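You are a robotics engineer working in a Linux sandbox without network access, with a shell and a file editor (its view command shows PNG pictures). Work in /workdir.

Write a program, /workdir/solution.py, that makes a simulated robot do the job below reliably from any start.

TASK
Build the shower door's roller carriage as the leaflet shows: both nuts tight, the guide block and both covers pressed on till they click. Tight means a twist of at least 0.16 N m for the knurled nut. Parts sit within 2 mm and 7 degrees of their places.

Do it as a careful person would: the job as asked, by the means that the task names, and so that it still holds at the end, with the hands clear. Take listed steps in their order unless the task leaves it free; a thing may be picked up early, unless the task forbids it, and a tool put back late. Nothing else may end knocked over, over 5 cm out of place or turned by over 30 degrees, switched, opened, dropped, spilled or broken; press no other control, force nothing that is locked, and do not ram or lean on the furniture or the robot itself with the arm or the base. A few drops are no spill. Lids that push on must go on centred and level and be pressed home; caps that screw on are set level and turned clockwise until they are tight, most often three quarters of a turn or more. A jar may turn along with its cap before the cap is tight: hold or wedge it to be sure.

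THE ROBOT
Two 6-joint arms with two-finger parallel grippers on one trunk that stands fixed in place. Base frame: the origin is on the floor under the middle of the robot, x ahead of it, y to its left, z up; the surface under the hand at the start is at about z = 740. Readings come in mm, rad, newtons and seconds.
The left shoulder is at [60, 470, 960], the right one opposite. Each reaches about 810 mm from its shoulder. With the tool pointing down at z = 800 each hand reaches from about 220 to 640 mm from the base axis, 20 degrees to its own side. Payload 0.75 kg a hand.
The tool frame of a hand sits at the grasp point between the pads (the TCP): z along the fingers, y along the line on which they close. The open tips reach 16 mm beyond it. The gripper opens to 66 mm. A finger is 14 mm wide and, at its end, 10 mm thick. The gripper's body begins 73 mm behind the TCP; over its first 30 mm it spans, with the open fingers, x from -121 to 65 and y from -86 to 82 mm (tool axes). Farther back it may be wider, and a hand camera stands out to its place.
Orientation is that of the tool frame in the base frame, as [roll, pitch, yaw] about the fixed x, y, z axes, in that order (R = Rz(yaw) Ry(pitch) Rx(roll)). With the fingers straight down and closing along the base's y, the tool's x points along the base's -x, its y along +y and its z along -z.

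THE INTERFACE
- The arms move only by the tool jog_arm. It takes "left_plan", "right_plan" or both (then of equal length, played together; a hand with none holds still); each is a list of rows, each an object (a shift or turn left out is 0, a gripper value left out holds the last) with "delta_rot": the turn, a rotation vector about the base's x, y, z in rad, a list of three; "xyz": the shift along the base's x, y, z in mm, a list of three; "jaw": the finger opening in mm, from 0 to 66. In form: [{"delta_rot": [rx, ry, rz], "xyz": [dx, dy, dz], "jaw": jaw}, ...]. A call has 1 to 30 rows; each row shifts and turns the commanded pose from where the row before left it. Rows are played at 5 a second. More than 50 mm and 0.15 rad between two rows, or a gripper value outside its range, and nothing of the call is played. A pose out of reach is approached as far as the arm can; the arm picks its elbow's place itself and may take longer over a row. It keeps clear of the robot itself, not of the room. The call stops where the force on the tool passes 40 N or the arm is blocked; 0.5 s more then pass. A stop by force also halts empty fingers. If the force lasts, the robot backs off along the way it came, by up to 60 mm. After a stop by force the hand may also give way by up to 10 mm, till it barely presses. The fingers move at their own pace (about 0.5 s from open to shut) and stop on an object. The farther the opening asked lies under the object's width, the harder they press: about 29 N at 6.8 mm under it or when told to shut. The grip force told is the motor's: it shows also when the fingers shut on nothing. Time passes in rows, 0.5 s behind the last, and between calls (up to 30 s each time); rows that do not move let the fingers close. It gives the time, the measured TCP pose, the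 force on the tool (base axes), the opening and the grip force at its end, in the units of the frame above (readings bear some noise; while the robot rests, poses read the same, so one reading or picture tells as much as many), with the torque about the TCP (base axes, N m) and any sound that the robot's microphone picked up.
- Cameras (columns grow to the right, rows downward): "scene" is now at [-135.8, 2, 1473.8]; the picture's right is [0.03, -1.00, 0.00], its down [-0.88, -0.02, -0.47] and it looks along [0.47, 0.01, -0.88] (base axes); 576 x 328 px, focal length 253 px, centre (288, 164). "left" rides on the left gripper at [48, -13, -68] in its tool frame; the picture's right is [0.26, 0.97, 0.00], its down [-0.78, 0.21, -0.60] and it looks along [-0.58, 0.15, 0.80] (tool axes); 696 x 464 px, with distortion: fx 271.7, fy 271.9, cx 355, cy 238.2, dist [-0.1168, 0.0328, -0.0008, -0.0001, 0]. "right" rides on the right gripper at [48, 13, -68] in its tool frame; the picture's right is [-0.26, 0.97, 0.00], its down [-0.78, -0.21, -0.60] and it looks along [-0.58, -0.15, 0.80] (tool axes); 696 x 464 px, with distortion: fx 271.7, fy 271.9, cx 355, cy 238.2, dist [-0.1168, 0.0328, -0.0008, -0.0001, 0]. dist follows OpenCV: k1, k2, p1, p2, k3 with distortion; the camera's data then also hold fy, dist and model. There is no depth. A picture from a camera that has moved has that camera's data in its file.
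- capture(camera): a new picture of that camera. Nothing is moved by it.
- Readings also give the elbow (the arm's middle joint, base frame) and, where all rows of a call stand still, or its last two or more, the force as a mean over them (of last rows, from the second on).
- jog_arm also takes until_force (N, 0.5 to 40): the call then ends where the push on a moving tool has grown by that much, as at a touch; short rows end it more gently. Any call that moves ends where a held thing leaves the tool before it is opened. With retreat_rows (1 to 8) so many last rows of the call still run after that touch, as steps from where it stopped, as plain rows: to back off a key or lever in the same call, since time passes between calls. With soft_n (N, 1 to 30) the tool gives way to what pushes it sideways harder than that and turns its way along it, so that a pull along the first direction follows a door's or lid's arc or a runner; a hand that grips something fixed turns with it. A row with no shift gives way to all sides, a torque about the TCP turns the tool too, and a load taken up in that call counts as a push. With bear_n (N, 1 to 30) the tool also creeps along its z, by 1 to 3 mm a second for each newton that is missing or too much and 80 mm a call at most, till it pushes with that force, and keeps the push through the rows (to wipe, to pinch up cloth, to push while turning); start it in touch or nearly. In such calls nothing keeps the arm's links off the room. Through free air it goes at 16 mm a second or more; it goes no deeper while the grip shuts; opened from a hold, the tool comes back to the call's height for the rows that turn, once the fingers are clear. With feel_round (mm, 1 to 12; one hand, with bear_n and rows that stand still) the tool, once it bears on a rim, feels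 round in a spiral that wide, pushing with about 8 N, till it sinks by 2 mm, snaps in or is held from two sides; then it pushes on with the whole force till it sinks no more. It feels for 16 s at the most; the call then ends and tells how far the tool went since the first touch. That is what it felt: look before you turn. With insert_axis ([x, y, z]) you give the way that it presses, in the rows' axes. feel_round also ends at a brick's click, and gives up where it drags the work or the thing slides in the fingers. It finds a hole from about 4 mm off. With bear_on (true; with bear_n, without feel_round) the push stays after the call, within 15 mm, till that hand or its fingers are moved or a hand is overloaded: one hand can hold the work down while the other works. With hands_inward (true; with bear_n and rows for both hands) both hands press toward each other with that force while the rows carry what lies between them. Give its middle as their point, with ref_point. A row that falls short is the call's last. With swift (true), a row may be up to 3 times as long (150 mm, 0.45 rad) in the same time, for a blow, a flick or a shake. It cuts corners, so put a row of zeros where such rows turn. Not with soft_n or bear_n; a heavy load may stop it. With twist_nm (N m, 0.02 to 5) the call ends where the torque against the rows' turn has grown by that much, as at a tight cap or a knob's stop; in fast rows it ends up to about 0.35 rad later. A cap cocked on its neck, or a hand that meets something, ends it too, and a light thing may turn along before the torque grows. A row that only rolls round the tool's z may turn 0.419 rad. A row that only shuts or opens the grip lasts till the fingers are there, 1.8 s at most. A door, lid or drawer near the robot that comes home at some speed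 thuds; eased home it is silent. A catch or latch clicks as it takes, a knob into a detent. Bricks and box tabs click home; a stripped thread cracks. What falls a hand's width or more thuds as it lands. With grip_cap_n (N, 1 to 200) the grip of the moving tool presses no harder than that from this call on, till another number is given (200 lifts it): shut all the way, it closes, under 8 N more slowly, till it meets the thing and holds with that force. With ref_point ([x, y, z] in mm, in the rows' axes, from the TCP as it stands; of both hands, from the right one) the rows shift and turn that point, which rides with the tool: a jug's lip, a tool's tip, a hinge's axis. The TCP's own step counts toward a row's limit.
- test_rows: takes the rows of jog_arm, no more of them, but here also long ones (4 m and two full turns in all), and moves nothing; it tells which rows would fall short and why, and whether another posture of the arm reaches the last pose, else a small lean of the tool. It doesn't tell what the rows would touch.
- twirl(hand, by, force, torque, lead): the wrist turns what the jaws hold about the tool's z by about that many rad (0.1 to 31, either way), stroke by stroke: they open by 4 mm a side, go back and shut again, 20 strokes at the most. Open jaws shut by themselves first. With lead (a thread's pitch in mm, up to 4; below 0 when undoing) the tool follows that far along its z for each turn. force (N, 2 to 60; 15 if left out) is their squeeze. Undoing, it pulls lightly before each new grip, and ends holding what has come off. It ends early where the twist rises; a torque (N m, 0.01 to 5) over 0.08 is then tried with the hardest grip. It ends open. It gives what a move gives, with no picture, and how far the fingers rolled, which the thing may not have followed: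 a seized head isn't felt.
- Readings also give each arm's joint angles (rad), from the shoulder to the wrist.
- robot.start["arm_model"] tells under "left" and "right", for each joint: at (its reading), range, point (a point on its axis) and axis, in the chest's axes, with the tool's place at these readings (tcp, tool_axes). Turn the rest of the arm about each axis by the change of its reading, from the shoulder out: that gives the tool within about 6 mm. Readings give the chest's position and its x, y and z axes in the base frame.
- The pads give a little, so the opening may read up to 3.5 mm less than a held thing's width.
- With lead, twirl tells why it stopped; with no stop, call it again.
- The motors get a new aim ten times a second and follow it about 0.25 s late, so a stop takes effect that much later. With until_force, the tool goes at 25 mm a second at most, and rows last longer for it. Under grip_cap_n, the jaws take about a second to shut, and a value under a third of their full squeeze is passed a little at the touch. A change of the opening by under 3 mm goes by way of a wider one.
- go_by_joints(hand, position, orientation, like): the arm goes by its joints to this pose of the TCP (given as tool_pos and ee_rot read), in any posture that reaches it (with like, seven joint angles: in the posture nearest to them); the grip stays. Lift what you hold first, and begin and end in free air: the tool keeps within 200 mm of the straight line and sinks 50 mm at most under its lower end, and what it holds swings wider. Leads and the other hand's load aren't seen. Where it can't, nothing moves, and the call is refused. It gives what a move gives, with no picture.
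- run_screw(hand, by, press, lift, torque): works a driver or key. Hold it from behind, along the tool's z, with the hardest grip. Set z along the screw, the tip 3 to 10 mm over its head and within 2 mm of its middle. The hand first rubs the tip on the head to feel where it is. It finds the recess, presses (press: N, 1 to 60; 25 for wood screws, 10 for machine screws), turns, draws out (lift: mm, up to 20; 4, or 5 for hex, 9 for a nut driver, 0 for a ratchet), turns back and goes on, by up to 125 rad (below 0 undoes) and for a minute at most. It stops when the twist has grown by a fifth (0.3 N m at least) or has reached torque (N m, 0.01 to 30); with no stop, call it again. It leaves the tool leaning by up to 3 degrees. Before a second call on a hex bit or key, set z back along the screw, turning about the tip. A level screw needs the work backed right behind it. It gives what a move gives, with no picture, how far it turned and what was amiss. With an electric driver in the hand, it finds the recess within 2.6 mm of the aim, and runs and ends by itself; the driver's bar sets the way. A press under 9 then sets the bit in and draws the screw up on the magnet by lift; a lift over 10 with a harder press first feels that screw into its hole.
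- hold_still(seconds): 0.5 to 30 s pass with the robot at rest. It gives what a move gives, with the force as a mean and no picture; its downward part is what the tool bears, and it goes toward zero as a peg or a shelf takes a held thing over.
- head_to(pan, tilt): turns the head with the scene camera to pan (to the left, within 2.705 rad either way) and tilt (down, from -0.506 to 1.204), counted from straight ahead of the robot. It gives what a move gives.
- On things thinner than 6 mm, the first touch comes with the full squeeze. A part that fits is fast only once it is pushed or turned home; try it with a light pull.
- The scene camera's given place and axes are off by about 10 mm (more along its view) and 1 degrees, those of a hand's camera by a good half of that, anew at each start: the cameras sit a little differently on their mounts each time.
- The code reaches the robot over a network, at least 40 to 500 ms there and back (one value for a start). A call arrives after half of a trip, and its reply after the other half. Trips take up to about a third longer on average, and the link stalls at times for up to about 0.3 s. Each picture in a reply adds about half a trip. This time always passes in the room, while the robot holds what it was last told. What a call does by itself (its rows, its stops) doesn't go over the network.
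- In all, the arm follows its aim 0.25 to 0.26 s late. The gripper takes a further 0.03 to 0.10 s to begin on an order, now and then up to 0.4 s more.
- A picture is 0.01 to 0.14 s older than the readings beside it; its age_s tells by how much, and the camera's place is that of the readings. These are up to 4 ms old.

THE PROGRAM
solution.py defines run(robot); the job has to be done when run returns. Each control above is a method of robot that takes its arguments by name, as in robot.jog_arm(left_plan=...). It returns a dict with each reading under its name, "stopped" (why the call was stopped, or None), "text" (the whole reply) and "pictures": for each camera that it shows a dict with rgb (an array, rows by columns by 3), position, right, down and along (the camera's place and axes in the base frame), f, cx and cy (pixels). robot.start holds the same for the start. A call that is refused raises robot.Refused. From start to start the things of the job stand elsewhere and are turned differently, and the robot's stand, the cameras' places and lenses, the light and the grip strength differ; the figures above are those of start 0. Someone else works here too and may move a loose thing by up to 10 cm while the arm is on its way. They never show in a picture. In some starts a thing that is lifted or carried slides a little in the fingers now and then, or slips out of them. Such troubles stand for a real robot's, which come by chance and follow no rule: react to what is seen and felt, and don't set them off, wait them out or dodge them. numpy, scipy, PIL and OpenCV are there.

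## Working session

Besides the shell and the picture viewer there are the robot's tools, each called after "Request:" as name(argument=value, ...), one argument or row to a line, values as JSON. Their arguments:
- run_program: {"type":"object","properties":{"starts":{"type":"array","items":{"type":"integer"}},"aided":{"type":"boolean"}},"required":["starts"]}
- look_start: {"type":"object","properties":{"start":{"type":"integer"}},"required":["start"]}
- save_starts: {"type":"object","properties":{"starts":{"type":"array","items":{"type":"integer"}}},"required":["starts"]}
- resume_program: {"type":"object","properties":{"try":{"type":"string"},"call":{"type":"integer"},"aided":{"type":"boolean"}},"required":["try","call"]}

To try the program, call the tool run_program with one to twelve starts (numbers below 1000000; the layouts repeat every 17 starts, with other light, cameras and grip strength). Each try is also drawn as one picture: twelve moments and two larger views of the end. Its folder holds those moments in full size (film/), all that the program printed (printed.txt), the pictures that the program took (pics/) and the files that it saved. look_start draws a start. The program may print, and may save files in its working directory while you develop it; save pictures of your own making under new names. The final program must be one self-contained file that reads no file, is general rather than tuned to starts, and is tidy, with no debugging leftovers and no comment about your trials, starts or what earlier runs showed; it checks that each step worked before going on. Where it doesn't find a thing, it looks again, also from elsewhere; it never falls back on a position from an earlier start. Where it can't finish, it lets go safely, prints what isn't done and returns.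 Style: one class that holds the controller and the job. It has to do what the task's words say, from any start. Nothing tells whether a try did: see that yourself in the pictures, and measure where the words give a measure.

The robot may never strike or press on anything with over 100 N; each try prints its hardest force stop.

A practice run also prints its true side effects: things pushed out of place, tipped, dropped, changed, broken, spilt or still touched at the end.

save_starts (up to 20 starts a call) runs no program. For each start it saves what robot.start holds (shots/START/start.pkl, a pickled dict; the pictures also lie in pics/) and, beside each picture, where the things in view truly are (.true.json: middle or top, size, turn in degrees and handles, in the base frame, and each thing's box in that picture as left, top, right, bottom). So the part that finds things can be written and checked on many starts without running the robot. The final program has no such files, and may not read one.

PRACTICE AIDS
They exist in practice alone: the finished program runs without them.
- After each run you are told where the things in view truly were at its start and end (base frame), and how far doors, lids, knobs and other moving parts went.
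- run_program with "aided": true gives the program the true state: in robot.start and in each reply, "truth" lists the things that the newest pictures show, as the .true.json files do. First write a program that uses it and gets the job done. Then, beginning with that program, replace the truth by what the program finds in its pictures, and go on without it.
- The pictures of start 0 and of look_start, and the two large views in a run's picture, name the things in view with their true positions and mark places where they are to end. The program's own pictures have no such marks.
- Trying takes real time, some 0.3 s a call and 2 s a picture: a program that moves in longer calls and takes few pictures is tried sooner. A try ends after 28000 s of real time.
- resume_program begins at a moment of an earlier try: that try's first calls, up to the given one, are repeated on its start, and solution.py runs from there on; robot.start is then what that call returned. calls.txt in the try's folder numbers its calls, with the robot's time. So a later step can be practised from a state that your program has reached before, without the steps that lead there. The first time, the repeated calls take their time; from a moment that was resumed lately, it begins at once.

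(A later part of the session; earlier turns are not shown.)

```bash
cd /workdir/dev; cat p1_geom.py; cat mk.py ed.py lint.py
```

```text
"""Builds the shower door's roller carriage with two soft arms and their hand cameras.

Lengths are in mm and angles in rad. A pose is a 4 x 4 matrix. The arms are calibrated
against the plate and the parts, and every grasp and fit is measured anew from close by.
"""
from functools import lru_cache, reduce
from itertools import islice, product
from types import SimpleNamespace

import cv2
import numpy as np
from scipy.spatial.transform import Rotation

TABLE = 740.0
WORK_AREA = ((140.0, 720.0), (-520.0, 520.0))
# Where a hand looks at its half of the table: x, y and lean.
SURVEY = ((290.0, 320.0, -0.2), (385.0, 320.0, 0.0), (505.0, 320.0, 0.22),
          (505.0, 110.0, 0.22), (385.0, 100.0, 0.0), (290.0, 100.0, -0.2))
CRUISE = 830.0
LEANS = (0.0, 0.12, 0.24, 0.36, 0.48, 0.6, 0.72, 0.84, -0.24, -0.36, -0.48, -0.6, -0.66)
HANDS = ("left", "right")
UP = np.array([0.0, 0.0, 1.0])

# The arms, and the front, underside and top of the slab they stand on.
SLAB_FRONT, SLAB_LOW, SLAB_TOP = 180.0, 770.0, 834.0
SHOULDER = {"left": np.array([60.0, 470.0, 960.0]), "right": np.array([60.0, -470.0, 960.0])}
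UPPER_ARM = np.array([60.0, 0.0, 300.0])
FOREARM = 300.0
WRIST_TO_TCP = 199.8
REACH = 597.0
CAMERA_AT = np.array([47.5, 12.5, -68.0])
CAMERA_TURN = np.radians([14.85, 36.65])
STIFFNESS = np.array([75.0, 100.0, 150.0, 10.0, 12.0, 3.0])
# How far a joint's command leads the joint against friction, and on average against weight.
FRICTION = np.array([0.003, 0.020, 0.007, 0.003, 0.004, 0.004])
SAG = np.array([-0.001, -0.022, -0.005, 0.0, 0.001, -0.001])
JOINT_STEP = np.array([0.0006, 0.0012, 0.0015, 0.002, 0.002, 0.005])

# How far off the arm's model may be: joint zeros, the arm's stand, the camera's shift and turn.
MODEL_DOUBT = np.array([0.02, 0.02, 0.025, 0.05, 0.05, 0.05] + [3.0] * 3 + [0.4] * 3 + [0.004] * 3)

# A finger in the tool frame, with y counted from its pad.
OPEN = 66.0
TIP = 16.0
PAD_MIDDLE = 3.0
FINGER_EDGES = np.array([[14.17, 14.19, -12.0], [8.98, 0.3, 16.44], [-0.97, -0.07, 15.56],
                         [-23.33, 6.17, -45.0]])
FINGER_HULLS = (
    np.array([[9.7, -0.6, 17.0], [-1.6, -0.6, 16.3], [15.3, 14.8, -11.5], [18.0, 21.0, -25.0],
              [-28.0, 6.0, -55.0], [-36.0, 9.0, -72.0], [20.0, 25.0, -60.0], [24.0, 3.0, -40.0]]),
    np.array([[17.0, 18.0, -21.0], [20.0, 30.0, -26.0], [22.0, 36.0, -34.0], [20.0, 42.0, -52.0],
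              [-12.0, 52.0, -72.0], [-30.0, 9.0, -72.0], [22.0, 5.0, -32.0], [15.0, 5.0, -60.0]]))

FINGER_END = np.array([(x, y, z) for x in (-5.0, 10.0) for y, z in ((0.0, 16.0), (8.0, 16.0), (13.0, -5.0))])
BODY = np.array([(x, y, z) for x, wide, z in ((-121.0, 25.0, -89.0), (-90.0, 25.0, -89.0), (-60.0, 30.0, -80.0),
                                              (-28.0, 86.0, -73.0), (28.0, 86.0, -73.0), (48.0, 30.0, -60.0),
                                              (66.0, 30.0, -70.0))
                 for y in np.linspace(-wide, wide, 7)])

# The parts: radius and height; how many flat sides they have; how high above their foot the
# fingertips end; the foot's height where it meets its post and where it is home; how far it
# may be turned to and fro there; two rings (radii) on the top whose colours tell it from the
# others; and the circles (radius, height) and walls (radius, from, to) that show as edges.
PARTS = {
    "plate": SimpleNamespace(radius=29.0, height=10.0, sides=2, tips=2.5),
    "block": SimpleNamespace(
        radius=11.0, height=26.0, sides=4, tips=12.0, mouth=22.0, seat=10.0, wiggle=0.05,
        band=(1.0, 8.0), core=(0.0, 3.0), circles=[], walls=[]),
    "ring": SimpleNamespace(
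        radius=9.6, height=10.0, sides=0, tips=2.2, mouth=56.0, seat=10.0, wiggle=0.25,
        band=(6.7, 8.6), core=(0.0, 4.0),
        circles=[(9.9, 10.0), (5.85, 10.0), (9.8, 0.0)], walls=[(9.9, 0.0, 10.0)]),
    "bearing": SimpleNamespace(
        radius=14.5, height=14.0, sides=0, tips=3.5, mouth=56.0, seat=20.0, wiggle=0.25,
        band=(10.2, 11.2), core=(6.8, 8.0),
        circles=[(14.3, 14.0), (12.5, 14.0), (9.15, 14.0), (5.67, 14.0)], walls=[(14.5, 0.0, 14.0)]),
    "wheel": SimpleNamespace(
        radius=27.8, height=18.0, sides=0, tips=1.8, mouth=34.0, seat=18.0, wiggle=0.25,
        band=(14.0, 25.0), core=(0.0, 10.0), circles=[(27.8, 18.0), (12.0, 18.0)], walls=[]),
    "nut": SimpleNamespace(
        radius=13.5, height=14.0, sides=0, tips=4.5, mouth=56.0, seat=34.0, wiggle=0.25,
        band=(6.0, 12.0), core=(0.0, 2.5), circles=[(13.5, 14.0), (4.2, 14.0)], walls=[(13.5, 4.0, 14.0)]),
    "cover": SimpleNamespace(
        radius=17.5, height=21.0, sides=0, tips=9.0, mouth=48.0, seat=38.5, wiggle=0.0,
        band=(2.0, 14.0), core=(0.0, 3.0), circles=[(16.2, 20.0)], walls=[(17.5, 0.0, 19.0)]),
}
# What more shows of a round part that has toppled: its drums (radius, from, to) and circles.
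UNDERSIDES = {
    "ring": ([(9.8, 0.0, 10.0)], [(5.85, 0.0)]),
    "bearing": ([(14.3, 0.0, 14.0)], [(14.3, 0.0), (12.5, 0.0), (9.15, 0.0), (5.67, 0.0)]),
    "wheel": ([(27.8, 0.0, 3.8), (23.5, 3.8, 14.2), (27.8, 14.2, 18.0)],
              [(27.8, 14.2), (27.8, 3.8), (27.8, 0.2), (15.4, 0.0)]),
    "nut": ([(8.9, 0.0, 4.0), (13.5, 4.0, 14.0)], [(13.5, 4.0), (8.9, 4.0), (8.9, 0.0), (4.6, 0.0)]),
    "cover": ([(17.5, 0.0, 19.0)], [(17.5, 0.0), (15.3, 0.4)]),
}
STEPS = ("block", "ring", "bearing", "wheel", "nut", "cover")
REVERSIBLE = ("ring", "bearing")
SNAPPING = ("block", "cover")
# What the sightings of a loose part must add up to for it to count as found, and what a close
# study from three sides counts.
FOUND, STUDIED = 0.35, 100.0

# The nut: where its thread takes, the pitch, the fingertips' height and the wrist's angles in a
# stroke, and the twist (N m, with the joint's friction) of a nut that runs, is tight, or very tight.
THREAD_TOP, PITCH = 42.0, 1.25
STROKE_TIPS, STROKE = 41.5, (-2.75, 2.2)
TWIST_RUNNING, TWIST_TIGHT, TWIST_FIRM = 0.14, 0.22, 0.33

# The plate, in a frame under its middle with x along its length.
PLATE_HALF = (85.0, 29.0)
PLATE_TOP = 10.0
AXLES = ((-52.0, 0.0), (52.0, 0.0))
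SHANK_TOP, AXLE_TOP = 34.0, 56.0
PEG, PEG_TOP = (0.0, -16.9), 22.0

# The leaflet: half its width, its height, and how far it leans back.
LEAFLET_HALF, LEAFLET_TOP, LEAFLET_LEAN = 210.0, 265.0, 0.47


# ---------------------------------------------------------------- poses and kinematics

def extent(kind):
    """The radius of the circle round a part."""
    return PARTS[kind].radius * (np.sqrt(2) if PARTS[kind].sides else 1.0)


def places_for(kind):
    return (PEG,) if kind == "block" else AXLES


def pose_of(position=(0.0, 0.0, 0.0), rotation=None):
    pose = np.eye(4)
    pose[:3, 3] = position
    if rotation is not None:
        pose[:3, :3] = rotation
    return pose


def turn(vector):
    return Rotation.from_rotvec(vector).as_matrix()


def rot_y(angle):
    c, s = np.cos(angle), np.sin(angle)
    return np.array([[c, 0.0, s], [0.0, 1.0, 0.0], [-s, 0.0, c]])


def rot_z(angle):
    c, s = np.cos(angle), np.sin(angle)
    return np.array([[c, -s, 0.0], [s, c, 0.0], [0.0, 0.0, 1.0]])


def wrap(angle, period=2 * np.pi):
    return (angle + period / 2) % period - period / 2


def heading(vector):
    return np.arctan2(vector[1], vector[0])


def distance(pose, other):
    """How far two poses lie apart on the table."""
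    return np.linalg.norm(pose[:2, 3] - other[:2, 3])


def raised(pose, height):
    return nudged(pose, height * UP)


def level(pose, height=TABLE):
    """The pose set upright at this height."""
    return pose_of((*pose[:2, 3], height), rot_z(heading(pose[:, 0])))


def apply(pose, points):
    return np.asarray(points, float) @ pose[:3, :3].T + pose[:3, 3]


def nudged(pose, step):
    """The pose shifted by step[:3] and turned about its own origin by step[3:], if given."""
    rotation = pose[:3, :3] if len(step) == 3 else turn(step[3:]) @ pose[:3, :3]
    return pose_of(pose[:3, 3] + step[:3], rotation)


def drawn_back(tool, height):
    """The tool's pose drawn back along its fingers until it is this much higher."""
    return nudged(tool, tool[:3, 2] * height / tool[2, 2])


def difference(pose, origin):
    """The step that nudges origin to pose."""
    rotation = Rotation.from_matrix(pose[:3, :3] @ origin[:3, :3].T)
    return np.r_[pose[:3, 3] - origin[:3, 3], rotation.as_rotvec()]


def pointing_down(yaw, lean=0.0):
    """Tool axes with the camera facing along yaw and the fingers leaning the same way."""
    return rot_z(yaw) @ rot_y(np.pi - lean)


def forward(hand, q):
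    upper = rot_z(q[0]) @ rot_y(q[1])
    fore = upper @ rot_y(q[2])
    tool = fore @ rot_z(q[3]) @ rot_y(q[4]) @ rot_z(q[5])
    reach = upper @ UPPER_ARM + FOREARM * fore[:, 2] + WRIST_TO_TCP * tool[:, 2]
    return pose_of(SHOULDER[hand] + reach, tool)


def wrist_of(hand, pose):
    return pose[:3, 3] - WRIST_TO_TCP * pose[:3, 2] - SHOULDER[hand]


def inverse(hand, pose):
    wrist = wrist_of(hand, pose)
    upper, kink = np.linalg.norm(UPPER_ARM), np.arctan2(UPPER_ARM[0], UPPER_ARM[2])
    cosine = (wrist @ wrist - upper ** 2 - FOREARM ** 2) / (2 * upper * FOREARM)
    bend = np.arccos(np.clip(cosine, -1.0, 1.0))
    lift = (np.arctan2(np.hypot(*wrist[:2]), wrist[2])
            - np.arctan2(FOREARM * np.sin(bend), upper + FOREARM * np.cos(bend)))
    rest = (rot_z(heading(wrist)) @ rot_y(lift + bend)).T @ pose[:3, :3]
    return np.array([heading(wrist), lift - kink, bend + kink, heading(rest[:, 2]),
                     np.arccos(rest[2, 2]), np.arctan2(rest[2, 1], -rest[2, 0])])


def jacobian(hand, q):
    here = forward(hand, q)
    return np.column_stack([difference(forward(hand, q + step), here) / 1e-5
                            for step in 1e-5 * np.eye(6)])


def drawn_mount(hand):
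    """Where the hand's camera is meant to sit in the tool frame."""
    side = -1 if hand == "left" else 1
    axes = rot_z(np.pi / 2 + side * CAMERA_TURN[0]) @ turn((-CAMERA_TURN[1], 0.0, 0.0))
    return pose_of(CAMERA_AT * (1, side, 1), axes)


def gap_for(kind):
    """How far the fingers open to go round a part."""
    return min(OPEN, 2 * PARTS[kind].radius + 16.0)


def grasp_pose(kind, pose, yaw, lean):
    """The tool's pose when it holds a part that stands at this pose."""
    axes = pointing_down(yaw, lean)
    tips = PARTS[kind].tips + 5.0 * abs(np.sin(lean))
    return pose_of(pose[:3, 3] + tips * UP - axes @ (PAD_MIDDLE, 0.0, TIP), axes)


def between_pads(pose):
    """A part's pose in the tool frame once the pads have centred it and squared it up."""
    up = pose[:3, 2] * (1, 0, 1) / np.hypot(pose[0, 2], pose[2, 2])
    axes = np.column_stack([np.cross((0.0, 1.0, 0.0), up), (0.0, 1.0, 0.0), up])
    return pose_of(pose[:3, 3] * (1, 0, 1), axes)


def off_slab(points):
    """The least gap between these points and the slab."""
    return np.max([points[:, 0] - SLAB_FRONT, SLAB_LOW - points[:, 2], points[:, 2] - SLAB_TOP], axis=0).min()


def postures(kind):
    """The ways in which a part can rest on the table, each a quarter turn from the one before."""
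    return (kind, f"lying {kind}", f"upturned {kind}")[:2 if kind in REVERSIBLE else 3]


def upright_kind(posture):
    return posture.split()[-1]


def toppled(posture):
    """A toppled part, described like an upright one; lie is the part's own pose in that frame."""
    part, lying = PARTS[upright_kind(posture)], posture.startswith("lying")
    height = 2 * part.radius if lying else part.height
    lie = raised(pose_of(rotation=rot_y(np.pi / 2 if lying else np.pi)), height / 2)
    return SimpleNamespace(radius=part.radius, height=height, sides=2 if lying else part.sides,
                           tips=max(2.2, height / 2 - 9.0), lie=lie @ pose_of(-part.height / 2 * UP))


PARTS.update({posture: toppled(posture) for kind in STEPS for posture in postures(kind)[1:]})


def best(options):
    """The option with the highest score, or None."""
    return max(filter(None, options), key=lambda option: option.score, default=None)
import sys,base64,re
src=''.join(open('/workdir/dev/'+f).read() for f in('p1_geom.py','p2_vision.py','p3_job.py'))
if len(sys.argv)>1:
    src+=open('/workdir/dev/dbg.py').read()
    st='None'
    if len(sys.argv)>2: st=repr((int(re.findall(r'state_(\d+)',sys.argv[2])[0]),base64.b64encode(open(sys.argv[2],'rb').read()).decode()))
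    src+='\nSTATE='+st+'\n'+open('/workdir/dev/dbgc.py').read()+open('/workdir/dev/'+sys.argv[1]).read()
compile(src,'s','exec'); open('/workdir/solution.py','w').write(src); print(len(src.splitlines()),'lines')
def sub(f,a,b,cnt=1):
    s=open(f).read(); assert s.count(a)>=1,(f,a); assert cnt!=1 or s.count(a)==1,(f,a,s.count(a)); open(f,'w').write(s.replace(a,b))
def block(f,start,end,new):
    s=open(f).read(); i=s.index(start); j=s.index(end,i); open(f,'w').write(s[:i]+new+s[j:])
G,V,J,D='p1_geom.py','p2_vision.py','p3_job.py','dbgc.py'
import re,ast,collections
s=open('/workdir/solution.py').read(); t=ast.parse(s)
print('lines',s.count('\n'),'long',[(i+1,len(l)) for i,l in enumerate(s.splitlines()) if len(l)>120])
names=[n.name for n in ast.walk(t) if isinstance(n,(ast.FunctionDef,ast.ClassDef))]+[x.id for n in t.body if isinstance(n,ast.Assign) for tg in n.targets for x in ast.walk(tg) if isinstance(x,ast.Name)]+[a.asname or a.name for n in t.body if isinstance(n,(ast.Import,ast.ImportFrom)) for a in n.names]
print('unused',[n for n in names if len(re.findall(r'\b%s\b'%n,s))<2])
for f in ast.walk(t):
    if isinstance(f,ast.FunctionDef):
        st={n.id for n in ast.walk(f) if isinstance(n,ast.Name) and isinstance(n.ctx,ast.Store)}|{a.arg for a in f.args.args}; ld={n.id for n in ast.walk(f) if isinstance(n,ast.Name) and isinstance(n.ctx,ast.Load)}
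        if st-ld-{'_'}: print('unused in',f.name,st-ld-{'_'})
attrs=collections.Counter(n.attr for n in ast.walk(t) if isinstance(n,ast.Attribute) and isinstance(n.ctx,ast.Load))
print('attrs never read',{n.attr for n in ast.walk(t) if isinstance(n,ast.Attribute) and isinstance(n.ctx,ast.Store)}-set(attrs),{k.arg for n in ast.walk(t) if isinstance(n,ast.Call) and getattr(n.func,'id','')=='SimpleNamespace' for k in n.keywords}-set(attrs))
```

```bash
cd /workdir/dev; sed -n 1,560p p3_job.py
```

```text
# ---------------------------------------------------------------- the controller and the job

class CarriageBuilder:
    """Drives both arms and builds the carriage. A step that cannot be done raises RuntimeError."""

    def __init__(self, robot):
        self.robot = robot
        self.arms = [SimpleNamespace(hand=hand, mount=drawn_mount(hand), model=np.zeros(15),
                                     sag=SAG.copy(), adrift=True, held=None) for hand in HANDS]
        self.clicked = False
        self.take_readings(robot.start)
        for arm in self.arms:
            arm.command = arm.read
        self.plate = None
        self.leaflet = pose_of((2 * WORK_AREA[0][1], 0.0, TABLE))
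        self.front = None
        self.last_seen = None
        self.dropped = set()
        self.loose = []
        self.fitted = []
        self.sightings = []

    # ------------------------------------------------------------ the arms' model

    def take_readings(self, reply):
        self.reply = reply
        heard = str(reply.get("heard"))
        self.clicked = (self.clicked or "snap" in heard or "click" in heard) and "pop" not in heard
        for arm in self.arms:
            axes = Rotation.from_euler("xyz", reply[f"{arm.hand}_ee_rot"]).as_matrix()
            arm.read = pose_of(reply[f"{arm.hand}_tool_pos"], axes)
            arm.q = inverse(arm.hand, arm.read)
            arm.opening = reply[f"{arm.hand}_width"]
            arm.twist = reply[f"{arm.hand}_moment"][2]

    def tool(self, arm, q=None, model=None):
        """The true pose of the tool at these joint readings."""
        q, model = arm.q if q is None else q, arm.model if model is None else model
        return nudged(forward(arm.hand, q + model[:6]), model[6:9])

    def tip(self, arm):
        """Where the held part's foot is, or else the TCP."""
        return (self.tool(arm) @ arm.held.pose if arm.held else self.tool(arm))[:3, 3]

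    def camera(self, arm, q, model=None):
        model = arm.model if model is None else model
        return self.tool(arm, q, model) @ nudged(np.eye(4), model[9:]) @ arm.mount

    def joints(self, arm, pose):
        """The joint readings at which the tool truly has this pose."""
        return inverse(arm.hand, nudged(pose, -arm.model[6:9])) - arm.model[:6]

    def reaches(self, arm, pose):
        q = self.joints(arm, pose)
        stretch = np.linalg.norm(wrist_of(arm.hand, nudged(pose, -arm.model[6:9])))
        return (240.0 < stretch < REACH - 3.0 and q[1] < 1.15 and q[2] > 0.4 and abs(q[3]) < 1.2
                and 0.3 < q[4] < 2.1 and abs(q[5]) < 2.8)

    def within_reach(self, arm, pose):
        """The pose, drawn level towards the shoulder as far as the arm needs."""
        wrist = wrist_of(arm.hand, nudged(pose, -arm.model[6:9]))
        out = np.hypot(*wrist[:2])
        room = np.clip(out, 200.0, np.sqrt(REACH ** 2 - wrist[2] ** 2))
        return nudged(pose, np.r_[wrist[:2] * (room / out - 1), 0.0])

    def outward(self, arm, pose):
        return heading(pose[:3, 3] - SHOULDER[arm.hand])

    def load(self, arm, force):
        """What the joints' commands must gain for the tool to push down with this force."""
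        return force * jacobian(arm.hand, arm.q + arm.model[:6])[2] * -1e-3 / STIFFNESS

    # ------------------------------------------------------------ moving

    def commanded(self, arm):
        return inverse(arm.hand, arm.command)

    def play(self, arm, commands, jaw=None, rest=3, most_turn=0.145):
        """Sends the arm through these commanded joint angles and lets it rest for some rows.

        Tells whether it was stopped on the way.
        """
        rows = []
        for command in commands + commands[-1:] * rest:
            pose = forward(arm.hand, command)
            step = difference(pose, arm.command)
            count = int(max(np.linalg.norm(step[:3]) / 48.0, np.linalg.norm(step[3:]) / most_turn)) + 1
            rows += [{"xyz": list(step[:3] / count), "delta_rot": list(step[3:] / count)}] * count
            arm.command = pose
        if jaw is not None:
            rows = [dict(row, jaw=float(np.clip(jaw, 0.0, OPEN))) for row in rows]
        for first in range(0, len(rows), 30):
            self.take_readings(self.robot.jog_arm(**{f"{arm.hand}_plan": rows[first:first + 30]}))
            if self.reply["stopped"] or "out of reach" in self.reply["text"]:
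                arm.command, arm.adrift = arm.read, True
                self.anchor(arm)
                return True
        return False

    def anchor(self, arm):
        """Sets the command to where the arm is, if it is not known exactly."""
        if arm.adrift:
            pose, angles = arm.read, self.reply[f"{arm.hand}_joint angles"]
            try:
                self.take_readings(self.robot.go_by_joints(
                    hand=arm.hand, position=list(pose[:3, 3]), like=angles,
                    orientation=list(Rotation.from_matrix(pose[:3, :3]).as_euler("xyz"))))
            except self.robot.Refused:
                return
            arm.command, arm.adrift = pose, False

    def follow(self, arm, poses, jaw=None, pace=40.0, free=True):
        """Moves the tool along straight lines, leading each joint by what its friction takes.

        Tells whether it was stopped on the way.
        """
        command, at, commands = self.commanded(arm), arm.q, []
        start, origin = self.tool(arm), arm.q
        run = np.zeros(6)
        for pose in poses:
            goal = self.joints(arm, pose)
            step = difference(pose, start)
            count = int(max(np.linalg.norm(step[:3]) / pace, np.abs(goal - origin).max() / 0.12,
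                            np.linalg.norm(step[3:]) / 0.12)) + 1
            for share in np.arange(1, count + 1) / count:
                axes = self.tool(arm, origin + share * (goal - origin))[:3, :3]
                q = self.joints(arm, pose_of(start[:3, 3] + share * step[:3], axes))
                moving = np.abs(q - at) > JOINT_STEP
                if not commands:
                    commands.append(np.where(moving, self.edge_of_slip(arm, q > at), command))
                run = np.where(moving, np.where(run * (q - at) > 0, run, 0.0) + q - at, run)
                command = np.where(moving, q + arm.sag + np.sign(q - at) * FRICTION, command)
                at = np.where(moving, q, at)
                commands.append(command)
            start, origin = pose, goal
        stopped = self.play(arm, commands, jaw)
        if free and not stopped:
            arm.sag += 0.5 * np.where(np.abs(run) > 0.015, np.clip(at - arm.q, -0.03, 0.03), 0.0)
        return stopped

    def edge_of_slip(self, arm, rising):
        """The commands at which the joints are just about to turn up or down."""
        command, rest = self.commanded(arm), arm.q + arm.sag
        return np.where(rising, np.maximum(command, rest + 0.75 * FRICTION),
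                        np.minimum(command, rest - 0.75 * FRICTION))

    def ease(self, arm, points, force=0.0):
        """Moves the tip through these nearby points by the shoulder and the wrist alone,
        and then pushes down."""
        used = [1, 3, 4]
        slope = jacobian(arm.hand, arm.q + arm.model[:6])
        slope = slope[:3] + np.cross(slope[3:].T, self.tip(arm) - self.tool(arm)[:3, 3]).T
        at, lead, commands = arm.q, np.zeros(6), []
        for point in points:
            q = arm.q.copy()
            q[used] += np.linalg.solve(slope[:, used], point - self.tip(arm))
            moving = np.abs(q - at) > JOINT_STEP
            lead, at = np.where(moving, np.sign(q - at) * FRICTION, lead), np.where(moving, q, at)
            commands.append(at + arm.sag + lead)
        if force:
            commands += [commands[-1] + self.load(arm, share * force) for share in (0.0, 0.33, 0.67, 1.0)]
        self.play(arm, commands)
        if not force:
            arm.sag += 0.3 * np.clip(at - arm.q, -0.008, 0.008)

    def settle(self, arm, point, sideways, upright):
        """Corrects until the tip is this near to the point, sideways and in height."""
        for _ in range(4):
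            off = self.tip(arm) - point
            if np.hypot(*off[:2]) < sideways and abs(off[2]) < upright:
                return
            self.ease(arm, [point + off[2] * UP if abs(off[2]) < upright else point])

    def press(self, arm, tool, force):
        """Pushes down with this force towards a tool pose just below."""
        lead = np.clip(self.load(arm, 1.0) * STIFFNESS / 0.1, -1.0, 1.0) * FRICTION
        start, end = self.commanded(arm), self.joints(arm, tool) + arm.sag + lead + self.load(arm, force)
        count = int(np.abs(end - start).max() / 0.012) + 1
        self.play(arm, [start + (end - start) * share for share in np.arange(1, count + 1) / count])

    def roll(self, arm, angles, pace):
        """Turns the last joint through these angles, counted from where it is commanded."""
        command = self.commanded(arm)
        self.play(arm, [command + angle * np.eye(6)[5] for angle in angles], rest=2, most_turn=pace)

    def set_jaw(self, arm, opening):
        self.play(arm, [self.commanded(arm)], opening, rest=2)

    def travel(self, arm, pose, height, jaw=None):
        """Goes up to this height of the TCP, across, and down to the pose."""
        for other in self.arms:
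            if other is not arm:
                self.park(other)
        self.anchor(arm)
        for _ in range(3):
            here, held = self.tool(arm), arm.held
            if min(here[0, 3], pose[0, 3]) < SLAB_FRONT + 65.0:
                height = max(height, SLAB_TOP + 36.0)
            way = [self.within_reach(arm, raised(end, height - end[2, 3]))
                   for end in (here, pose) if end[2, 3] < height - 3.0]
            stopped = self.follow(arm, way + [self.within_reach(arm, pose)], jaw, 20.0 if held else 40.0)
            if not stopped or distance(self.tool(arm), pose) < 25.0 or held and not self.holds(arm):
                return
            height += 25.0

    def park(self, arm):
        rest = pose_of((340.0, np.sign(SHOULDER[arm.hand][1]) * 420.0, 1000.0), pointing_down(0.0))
        for _ in range(3):
            here = self.tool(arm)
            if distance(here, rest) < 40.0 and here[2, 3] > 960.0:
                return
            self.anchor(arm)
            self.follow(arm, [self.within_reach(arm, raised(here, max(0.0, 880.0 - here[2, 3]))), rest])

    # ------------------------------------------------------------ seeing

    def look(self, arm, measure=False):
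        """A view by this hand's camera; it can also measure how a held part sits in the fingers."""
        picture = self.robot.capture(camera=arm.hand)["pictures"][arm.hand]
        view = SimpleNamespace(
            arm=arm, q=arm.q, opening=arm.opening, image=np.float32(picture["rgb"]), dist=picture["dist"],
            focal=np.array([picture["f"], picture["fy"]]), centre=np.array([picture["cx"], picture["cy"]]))
        self.prepare(view)
        if measure:
            self.measure_held(view)
        if arm.held:
            mask_cylinder(view, self.tool(arm) @ arm.held.pose, extent(arm.held.kind) + 1.5,
                          PARTS[arm.held.kind].height)
        return view

    def prepare(self, view):
        """Gives a view its pose, masks the fingers in it and evens out its brightness."""
        view.pose = view.arm.mount
        view.free = np.pad(np.ones(np.array(view.image.shape[:2]) - 6, np.float32), 3)
        for hull in FINGER_HULLS:
            for side in (-1, 1):
                mask_out(view, finger_points(hull, view.opening, side))
        view.pose = self.camera(view.arm, view.q)
        wood = wood_colour(view)
        view.image, view.wood = view.image * (150.0 / wood.mean()), wood * (150.0 / wood.mean())
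        return view

    def measure_mount(self, arm, views):
        """Finds where the camera truly sits on the hand from the fingers' edges."""
        doubt = np.array([6.0, 6.0, 6.0, 0.008, 0.008, 0.008])
        bare = [SimpleNamespace(**{**vars(view), "pose": arm.mount, "free": np.ones_like(view.free)})
                for view in views]
        steps = np.arange(-18.0, 18.1, 1.5)
        shifts = grid(steps, steps, steps).reshape(-1, 3)
        scores = sum(shift_scores(view, finger_outline(view.opening), np.eye(4), shifts, True)
                     for view in bare)
        start = pose_of(shifts[scores.argmax()])
        information, pull = np.diag(doubt ** -2.0), np.zeros(6)
        for view in bare:
            fit = fit_outline(view, lambda eye: finger_outline(view.opening), np.eye(4), doubt,
                              (6, 4, 2, 2), start, rising=True)
            if fit.match > 0.5:
                information += fit.information
                pull += fit.information @ difference(fit.pose, np.eye(4))
        arm.mount = np.linalg.inv(nudged(np.eye(4), np.linalg.solve(information, pull))) @ arm.mount

    def measure_held(self, view):
        """Finds the held part in the fingers: as it was gripped, shifted sideways, or slid along them."""
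        held, tool = view.arm.held, self.tool(view.arm, view.q)
        local = SimpleNamespace(**{**vars(view), "pose": np.linalg.inv(tool) @ view.pose})
        outline, guess = part_outline(held.kind), held.pose
        shifts = grid(np.arange(-4.0, 4.1, 0.5), [-0.5, 0.0, 0.5], np.arange(-3.0, 8.1, 0.5)).reshape(-1, 3)
        scores = shift_scores(local, outline(apply(np.linalg.inv(guess), local.pose[:3, 3])), guess, shifts)
        shifted = nudged(guess, shifts[np.argmax(scores * (1 - 0.01 * np.linalg.norm(shifts, axis=1)))])
        ways = ((0.1, (3, 2, 1.5), guess), (0.1, (4, 3, 2, 2), shifted), (2.0, (4, 3, 2, 2), shifted))
        fit = steadiest(fit_outline(local, outline, guess, (2.0, 0.5, slide, 0.005, 0.005, 0.02), spans, start)
                        for slide, spans, start in ways)
        if fit.match > 0.4:
            held.pose = fit.pose
        return fit

    def view_of(self, arm, target, yaw, lean, away):
        """Goes where the camera sees the target above the fingertips, and looks.

        The yaw is counted from the way the arm reaches out.
        """
        axes = pointing_down(self.outward(arm, target) + yaw, lean)
        for more in np.arange(0.0, 90.0, 10.0):
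            seen = apply(pose_of(rotation=axes) @ arm.mount, (away + more) * np.array([0.0, -0.34, 0.94]))
            pose = pose_of(target[:3, 3] - seen, axes)
            if off_slab(apply(pose, hand_points(OPEN))) > 20.0:
                break
        back = max(0.0, 20.0 - self.off_leaflet(apply(pose, hand_points(OPEN))).min())
        self.travel(arm, nudged(pose, -back * self.leaflet[:3, 0]), 850.0, None if arm.held else OPEN)
        return self.look(arm)

    def sweep(self, arm, spots, yaw=0.0, height=930.0):
        """Views of this arm's half of the table."""
        side = np.sign(SHOULDER[arm.hand][1])
        for i, (x, y, lean) in enumerate(spots):
            pose = pose_of((x, side * y, height), pointing_down(side * yaw, lean))
            self.travel(arm, pose, min(height, 880.0), jaw=(OPEN, 25.0, OPEN)[min(i, 2)])
            yield self.look(arm)

    def nearest_arm(self, pose):
        return min(self.arms, key=lambda arm: distance(pose_of(SHOULDER[arm.hand]), pose))

    def plate_outline(self, rough=False):
        fitted = [(part.kind, part.place, part.foot) for part in self.fitted]
        return plate_outline(fitted, peg=not rough and not fitted)

    def fit_plate(self, view, guess, rough=False):
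        """The plate near the guess, or None. Rough allows for a poor model of the arm."""
        doubt = (10.0, 10.0, 10.0, 0.06, 0.06, 0.1) if rough else (3.0, 3.0, 0.7, 0.003, 0.003, 0.05)
        fit = fit_outline(view, self.plate_outline(rough), guess, doubt, (8, 6, 4, 2.5, 2, 2))
        return fit if fit.seen > (0.3 if rough else 0.12) and fit.match > 0.42 else None

    def spot_plate(self, view, axle=None):
        """Measures the plate near its known place, or turned about an axle; gives its pose as seen, or None."""
        known = self.plate.pose
        turned = [known @ pose_of(rotation=rot_z(yaw)) for yaw in np.arange(-4, 5) * 0.025]
        guesses = [known, best_shift([view], self.plate_outline(), turned, 9.6)]
        if axle:
            pivot = pose_of((*axle, 0.0))
            turned = [guesses[1] @ pivot @ pose_of(rotation=rot_z(yaw)) @ np.linalg.inv(pivot)
                      for yaw in np.arange(-70, 10) * 0.02]
            guesses.append(best_shift([view], self.plate_outline(), turned, 1.6))
        fits = [fit for fit in (self.fit_plate(view, guess) for guess in guesses) if fit]
        if not fits:
            return None
        pose = max(fits, key=lambda fit: fit.match).pose
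        self.plate.pose = level(pose)
        return pose

    def search_plate(self, view, rough):
        """The plate anywhere in the view, turned the way in which its peg shows best."""
        mark = part_outline("block") if self.fitted else peg_outline
        spot = pose_of((*PEG, PLATE_TOP)) if self.fitted else np.eye(4)
        for guess in find_plate(view):
            ways = [guess, guess @ pose_of(rotation=rot_z(np.pi))]
            fits = [fit for fit in (self.fit_plate(view, way, rough) for way in ways) if fit]
            if fits:
                fit = max(fits, key=lambda fit: fit.match)
                ways = [fit.pose, fit.pose @ pose_of(rotation=rot_z(np.pi))]
                matches = [fit_outline(view, mark, way @ spot, [0.3] * 3 + [0.001] * 3, (1.5,)).match
                           for way in ways]
                fit.pose, fit.sure = ways[np.argmax(matches)], abs(matches[0] - matches[1])
                return fit
        return None

    def recover_plate(self, arm):
        """Looks round for the plate when it is not where it was."""
        for yaw, away in ((0.0, 240.0), (0.9, 240.0), (-0.9, 240.0), (0.4, 300.0), (-0.4, 300.0), (1.7, 200.0)):
            view = self.view_of(arm, self.plate.pose, yaw, 0.0, away)
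            fit = self.search_plate(view, rough=False)
            if fit and fit.seen > 0.5 and fit.sure > 0.15:
                self.plate.pose = level(fit.pose)
                return
            if self.spot_plate(view) is not None:
                return
        raise RuntimeError("the plate was not found again")

    def spot_part(self, view, part, reach):
        """Measures a part near its known place; tells whether it is there."""
        if part.kind == "plate":
            found = self.spot_plate(view) is not None
            part.pose = self.on_plate(part.place, 0.0)
            return found
        fit = steadiest(fit_part(view, part.kind, part.pose, reach, sink) for sink in (0.03, 1.0))
        if fit.seen < 0.45 or fit.match < 0.36:
            return False
        part.pose = level(fit.pose, fit.pose[2, 3])
        return bool(part.place) or part.kind not in STEPS or fit.match > 0.75 or looks_like(view, part.kind, fit.pose)

    def note_parts(self, view):
        """Adds the parts that show in a view to the list of loose parts; gives (fit, part) pairs."""
        noted = []
        for fit in find_parts(view):
            if min(self.off_plate(fit.pose[:3, 3]), self.off_leaflet(fit.pose[:3, 3])) < 12.0:
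                continue
            part = next((part for part in self.loose
                         if part.kind == fit.kind and distance(part.pose, fit.pose) < 25.0), None)
            if part is None:
                part = SimpleNamespace(kind=fit.kind, place=None, evidence=0.0)
                self.loose.append(part)
            if part.evidence == 0.0:
                part.pose = level(fit.pose)
            away = np.linalg.norm(fit.pose[:3, 3] - view.pose[:3, 3])
            part.evidence += (fit.match - 0.4) * min(1.25, 250.0 / away)
            noted.append((fit, part))
        return noted

    def found(self, kinds=PARTS):
        """The loose parts of these kinds that have been seen well, the surest first."""
        parts = sorted((part for part in self.loose if part.evidence > FOUND), key=lambda part: -part.evidence)
        return [part for i, part in enumerate(parts) if part.kind in kinds
                and all(distance(part.pose, surer.pose) > 18.0 for surer in parts[:i])]

    def search_views(self):
        """Views around where a part was last seen, and then of the whole table from several sides."""
        if self.last_seen is not None:
            near, self.last_seen = self.last_seen, None
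            for yaw, away in ((0.0, 230.0), (1.0, 230.0), (-1.0, 230.0), (2.0, 200.0), (-2.0, 200.0)):
                yield self.view_of(self.nearest_arm(near), near, yaw, 0.0, away)
        for yaw, height in ((-0.7, 900.0), (0.6, 900.0), (-1.5, 880.0)):
            for arm in self.arms:
                yield from self.sweep(arm, SURVEY, yaw, height)

    def strays(self, view, kind):
        """The spots in a view, apart from the known things, where a part of this kind may rest in any posture."""
        rest = SimpleNamespace(**{**vars(view), "free": view.free.copy()})
        for x, y, radius, top in self.obstacles(evidence=2.5 * FOUND):
            mask_cylinder(rest, pose_of((x, y, TABLE)), radius + 3.0, top + 2.0)
        corners = np.array([(-1, -1), (1, -1), (1, 1), (-1, 1)])
        for ends in zip(corners, np.roll(corners, 1, 0)):
            mask_out(rest, apply(self.plate.pose, [(*(end * np.add(PLATE_HALF, out)), z) for end in ends
                                                   for out, z in ((-4.0, PLATE_TOP), (3.0, PLATE_TOP), (3.0, 0.0))]))
        for spot in find_things(rest):
            if self.in_the_open(spot, -12.0):
                spot = raised(spot, PLATE_TOP * (self.off_plate(spot[:3, 3]) < 0.0))
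                fit = best(fit_postures([view], postures(kind), spot))
                if fit.match > 0.42 and self.in_the_open(fit.pose, 0.0):
                    yield pose_of(fit.pose[:3, 3])

    def identify(self, spot, kind):
        """Looks at a spot from three sides, and lists the part of this kind, or other, that rests there."""
        views = [self.view_of(self.nearest_arm(spot), spot, yaw, 0.0, 170.0) for yaw in (-1.7, 0.0, 1.7)]
        fit = max(fit_postures(views, sorted({*postures(kind), *STEPS}), spot),
                  key=lambda fit: fit.score + 40.0 * (fit.kind in postures(kind)))
        if fit.score > 10.0:
            self.forget(fit.pose)
            self.loose.append(SimpleNamespace(kind=fit.kind, place=None, pose=fit.pose, evidence=STUDIED))
        elif fit.match < 0.2:
            self.forget(spot)

    def forget(self, spot):
        self.loose = [part for part in self.loose if distance(part.pose, spot) > 18.0]

    def search_parts(self, kind, count):
        """Looks round until so many loose parts of this kind are known, upright or not.

        Once a part of this kind has been dropped, one that seems upright may be upside down.
        """
        views, spots, tried = self.search_views(), iter(()), []
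        while True:
            for part in self.found([kind]):
                if kind in self.dropped and part.evidence < STUDIED:
                    part.evidence += STUDIED
                    self.identify(part.pose, kind)
            if len(self.found(postures(kind))) >= count:
                return
            spot = next(spots, None)
            if spot is None:
                view = next(views, None)
                if view is None:
                    raise RuntimeError(f"a {kind} was not found")
                self.note_parts(view)
                spots = self.strays(view, kind)
            elif all(distance(spot, other) > 20.0 for other in tried):
                tried.append(spot)
                self.identify(spot, kind)

    # ------------------------------------------------------------ calibration and survey

    def add_sighting(self, view, fit, thing):
        """Keeps a fit, in the camera's own axes, for the calibration."""
        information = fit.information.copy()
        if thing.kind != "plate":
            information[3:], information[:, 3:] = 0.0, 0.0
        ray = fit.pose[:3, 3] - view.pose[:3, 3]
        floor = np.diag([0.7, 0.7, 0.7, 0.018, 0.018, 0.004] if thing.kind == "plate" else [0.3] * 6) ** 2
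        floor[:3, :3] += np.outer(ray, ray) * (0.003 if thing.kind == "plate" else 0.02) ** 2
        information = information @ np.linalg.inv(np.eye(6) + floor @ information)
        axes = np.kron(np.eye(2), view.pose[:3, :3])
        self.sightings.append(SimpleNamespace(
            arm=view.arm, q=view.q, thing=thing, pose=np.linalg.inv(view.pose) @ fit.pose,
            information=axes.T @ information @ axes))

    def calibrate(self):
        """Fits both arms' models and the things' places to all sightings."""
        things = list({id(seen.thing): seen.thing for seen in self.sightings}.values())
        column = {id(arm): 15 * i for i, arm in enumerate(self.arms)}
        column.update({id(thing): 30 + 3 * i for i, thing in enumerate(things)})
        prior = np.r_[MODEL_DOUBT, MODEL_DOUBT, np.tile((100.0, 100.0, 1.0), len(things))] ** -2.0
        for scale in (40.0, 15.0, 6.0, 3.0, 3.0, 3.0):
            normal = np.diag(prior)
            pull = -prior * np.r_[self.arms[0].model, self.arms[1].model, np.zeros(3 * len(things))]
            for seen in self.sightings:
                arm, first = seen.arm, column[id(seen.thing)]
                camera = self.camera(arm, seen.q)
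                pose = camera @ seen.pose
                slope = np.zeros((6, len(prior)))
                for i, step in enumerate(1e-3 * np.diag(MODEL_DOUBT)):
                    moved = self.camera(arm, seen.q, arm.model + step) @ seen.pose
                    slope[:, column[id(arm)] + i] = difference(moved, pose) / step[i]
                slope[(0, 1, 5), (first, first + 1, first + 2)] = -1.0
                miss = difference(seen.thing.pose, pose)
                miss[5] = wrap(miss[5], np.pi)
                axes = np.kron(np.eye(2), camera[:3, :3])
                weight = axes @ seen.information @ axes.T
                seen.miss = np.sqrt(abs(miss @ weight @ miss))
                weight /= 1 + (seen.miss / scale) ** 2
                normal += slope.T @ weight @ slope
                pull += slope.T @ weight @ miss
            step = np.linalg.solve(normal, pull)
            for arm in self.arms:
                arm.model = arm.model + step[column[id(arm)]:][:15]
            for thing in things:
                x, y, yaw = step[column[id(thing)]:][:3]
                thing.pose = nudged(thing.pose, (x, y, 0.0, 0.0, 0.0, yaw))

    def study_plate(self, arm):
        """Looks at the plate from several sides, which shows how the arm's readings are off."""
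        views, count = [], 0
        for yaw, lean, away in ((-1.7, 0.0, 220.0), (-0.9, 0.0, 190.0), (-0.3, -0.25, 200.0),
                                (0.3, 0.25, 200.0), (0.9, 0.0, 190.0), (1.7, 0.0, 220.0),
                                (0.5, 0.0, 260.0), (-0.5, 0.1, 260.0)):
            views.append(self.view_of(arm, self.plate.pose, yaw, lean, away))
            fit = self.search_plate(views[-1], rough=True)
            if fit and distance(fit.pose, self.plate.pose) < 70.0:
                self.plate.votes += fit.sure * np.sign(fit.pose[:3, 0] @ self.plate.pose[:3, 0])
                self.add_sighting(views[-1], fit, self.plate)
                self.calibrate()
                count += 1
            if count >= 5 and len(views) >= 6:
                break
        return views

    def survey(self):
        """Calibrates the cameras and the arms, and finds the plate and the parts."""
        views = []
        for arm in self.arms:
            own = list(self.sweep(arm, SURVEY))
            self.measure_mount(arm, own)
            views += [self.prepare(view) for view in own]
        fits = [fit for fit in (self.search_plate(view, rough=True) for view in views) if fit]
        if not fits:
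            fits = islice(filter(None, (self.search_plate(view, rough=True) for view in self.search_views())), 1)
        fit = max(fits, key=lambda fit: fit.seen * fit.match, default=None)
        if fit is None:
            raise RuntimeError("the plate was not found")
        self.plate = SimpleNamespace(kind="plate", pose=level(fit.pose), votes=0.0)
        near_views = [view for arm in self.arms[::-1] for view in self.study_plate(arm)]
        if self.plate.votes < 0:
            self.plate.pose = self.plate.pose @ pose_of(rotation=rot_z(np.pi))
        for view in views + near_views:
            view.pose = self.camera(view.arm, view.q)
        self.leaflet = find_leaflet(views)
        self.map_parts(views, near_views)
        nearest = min(part.pose[0, 3] for part in self.loose + [self.plate]
                      if part is self.plate or part.evidence > 0.5)
        self.front = max(nearest + 10.0, SLAB_FRONT + 90.0)

    def map_parts(self, views, near_views):
        """Finds the parts in the views, and calibrates on them too."""
        for view in views:
            for fit, part in self.note_parts(view):
                self.add_sighting(view, fit, part)
        self.calibrate()
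        for reach in (8.0, 3.2):
            self.sightings = [seen for seen in self.sightings if seen.thing is self.plate]
            for view in views + near_views:
                view.pose = self.camera(view.arm, view.q)
```

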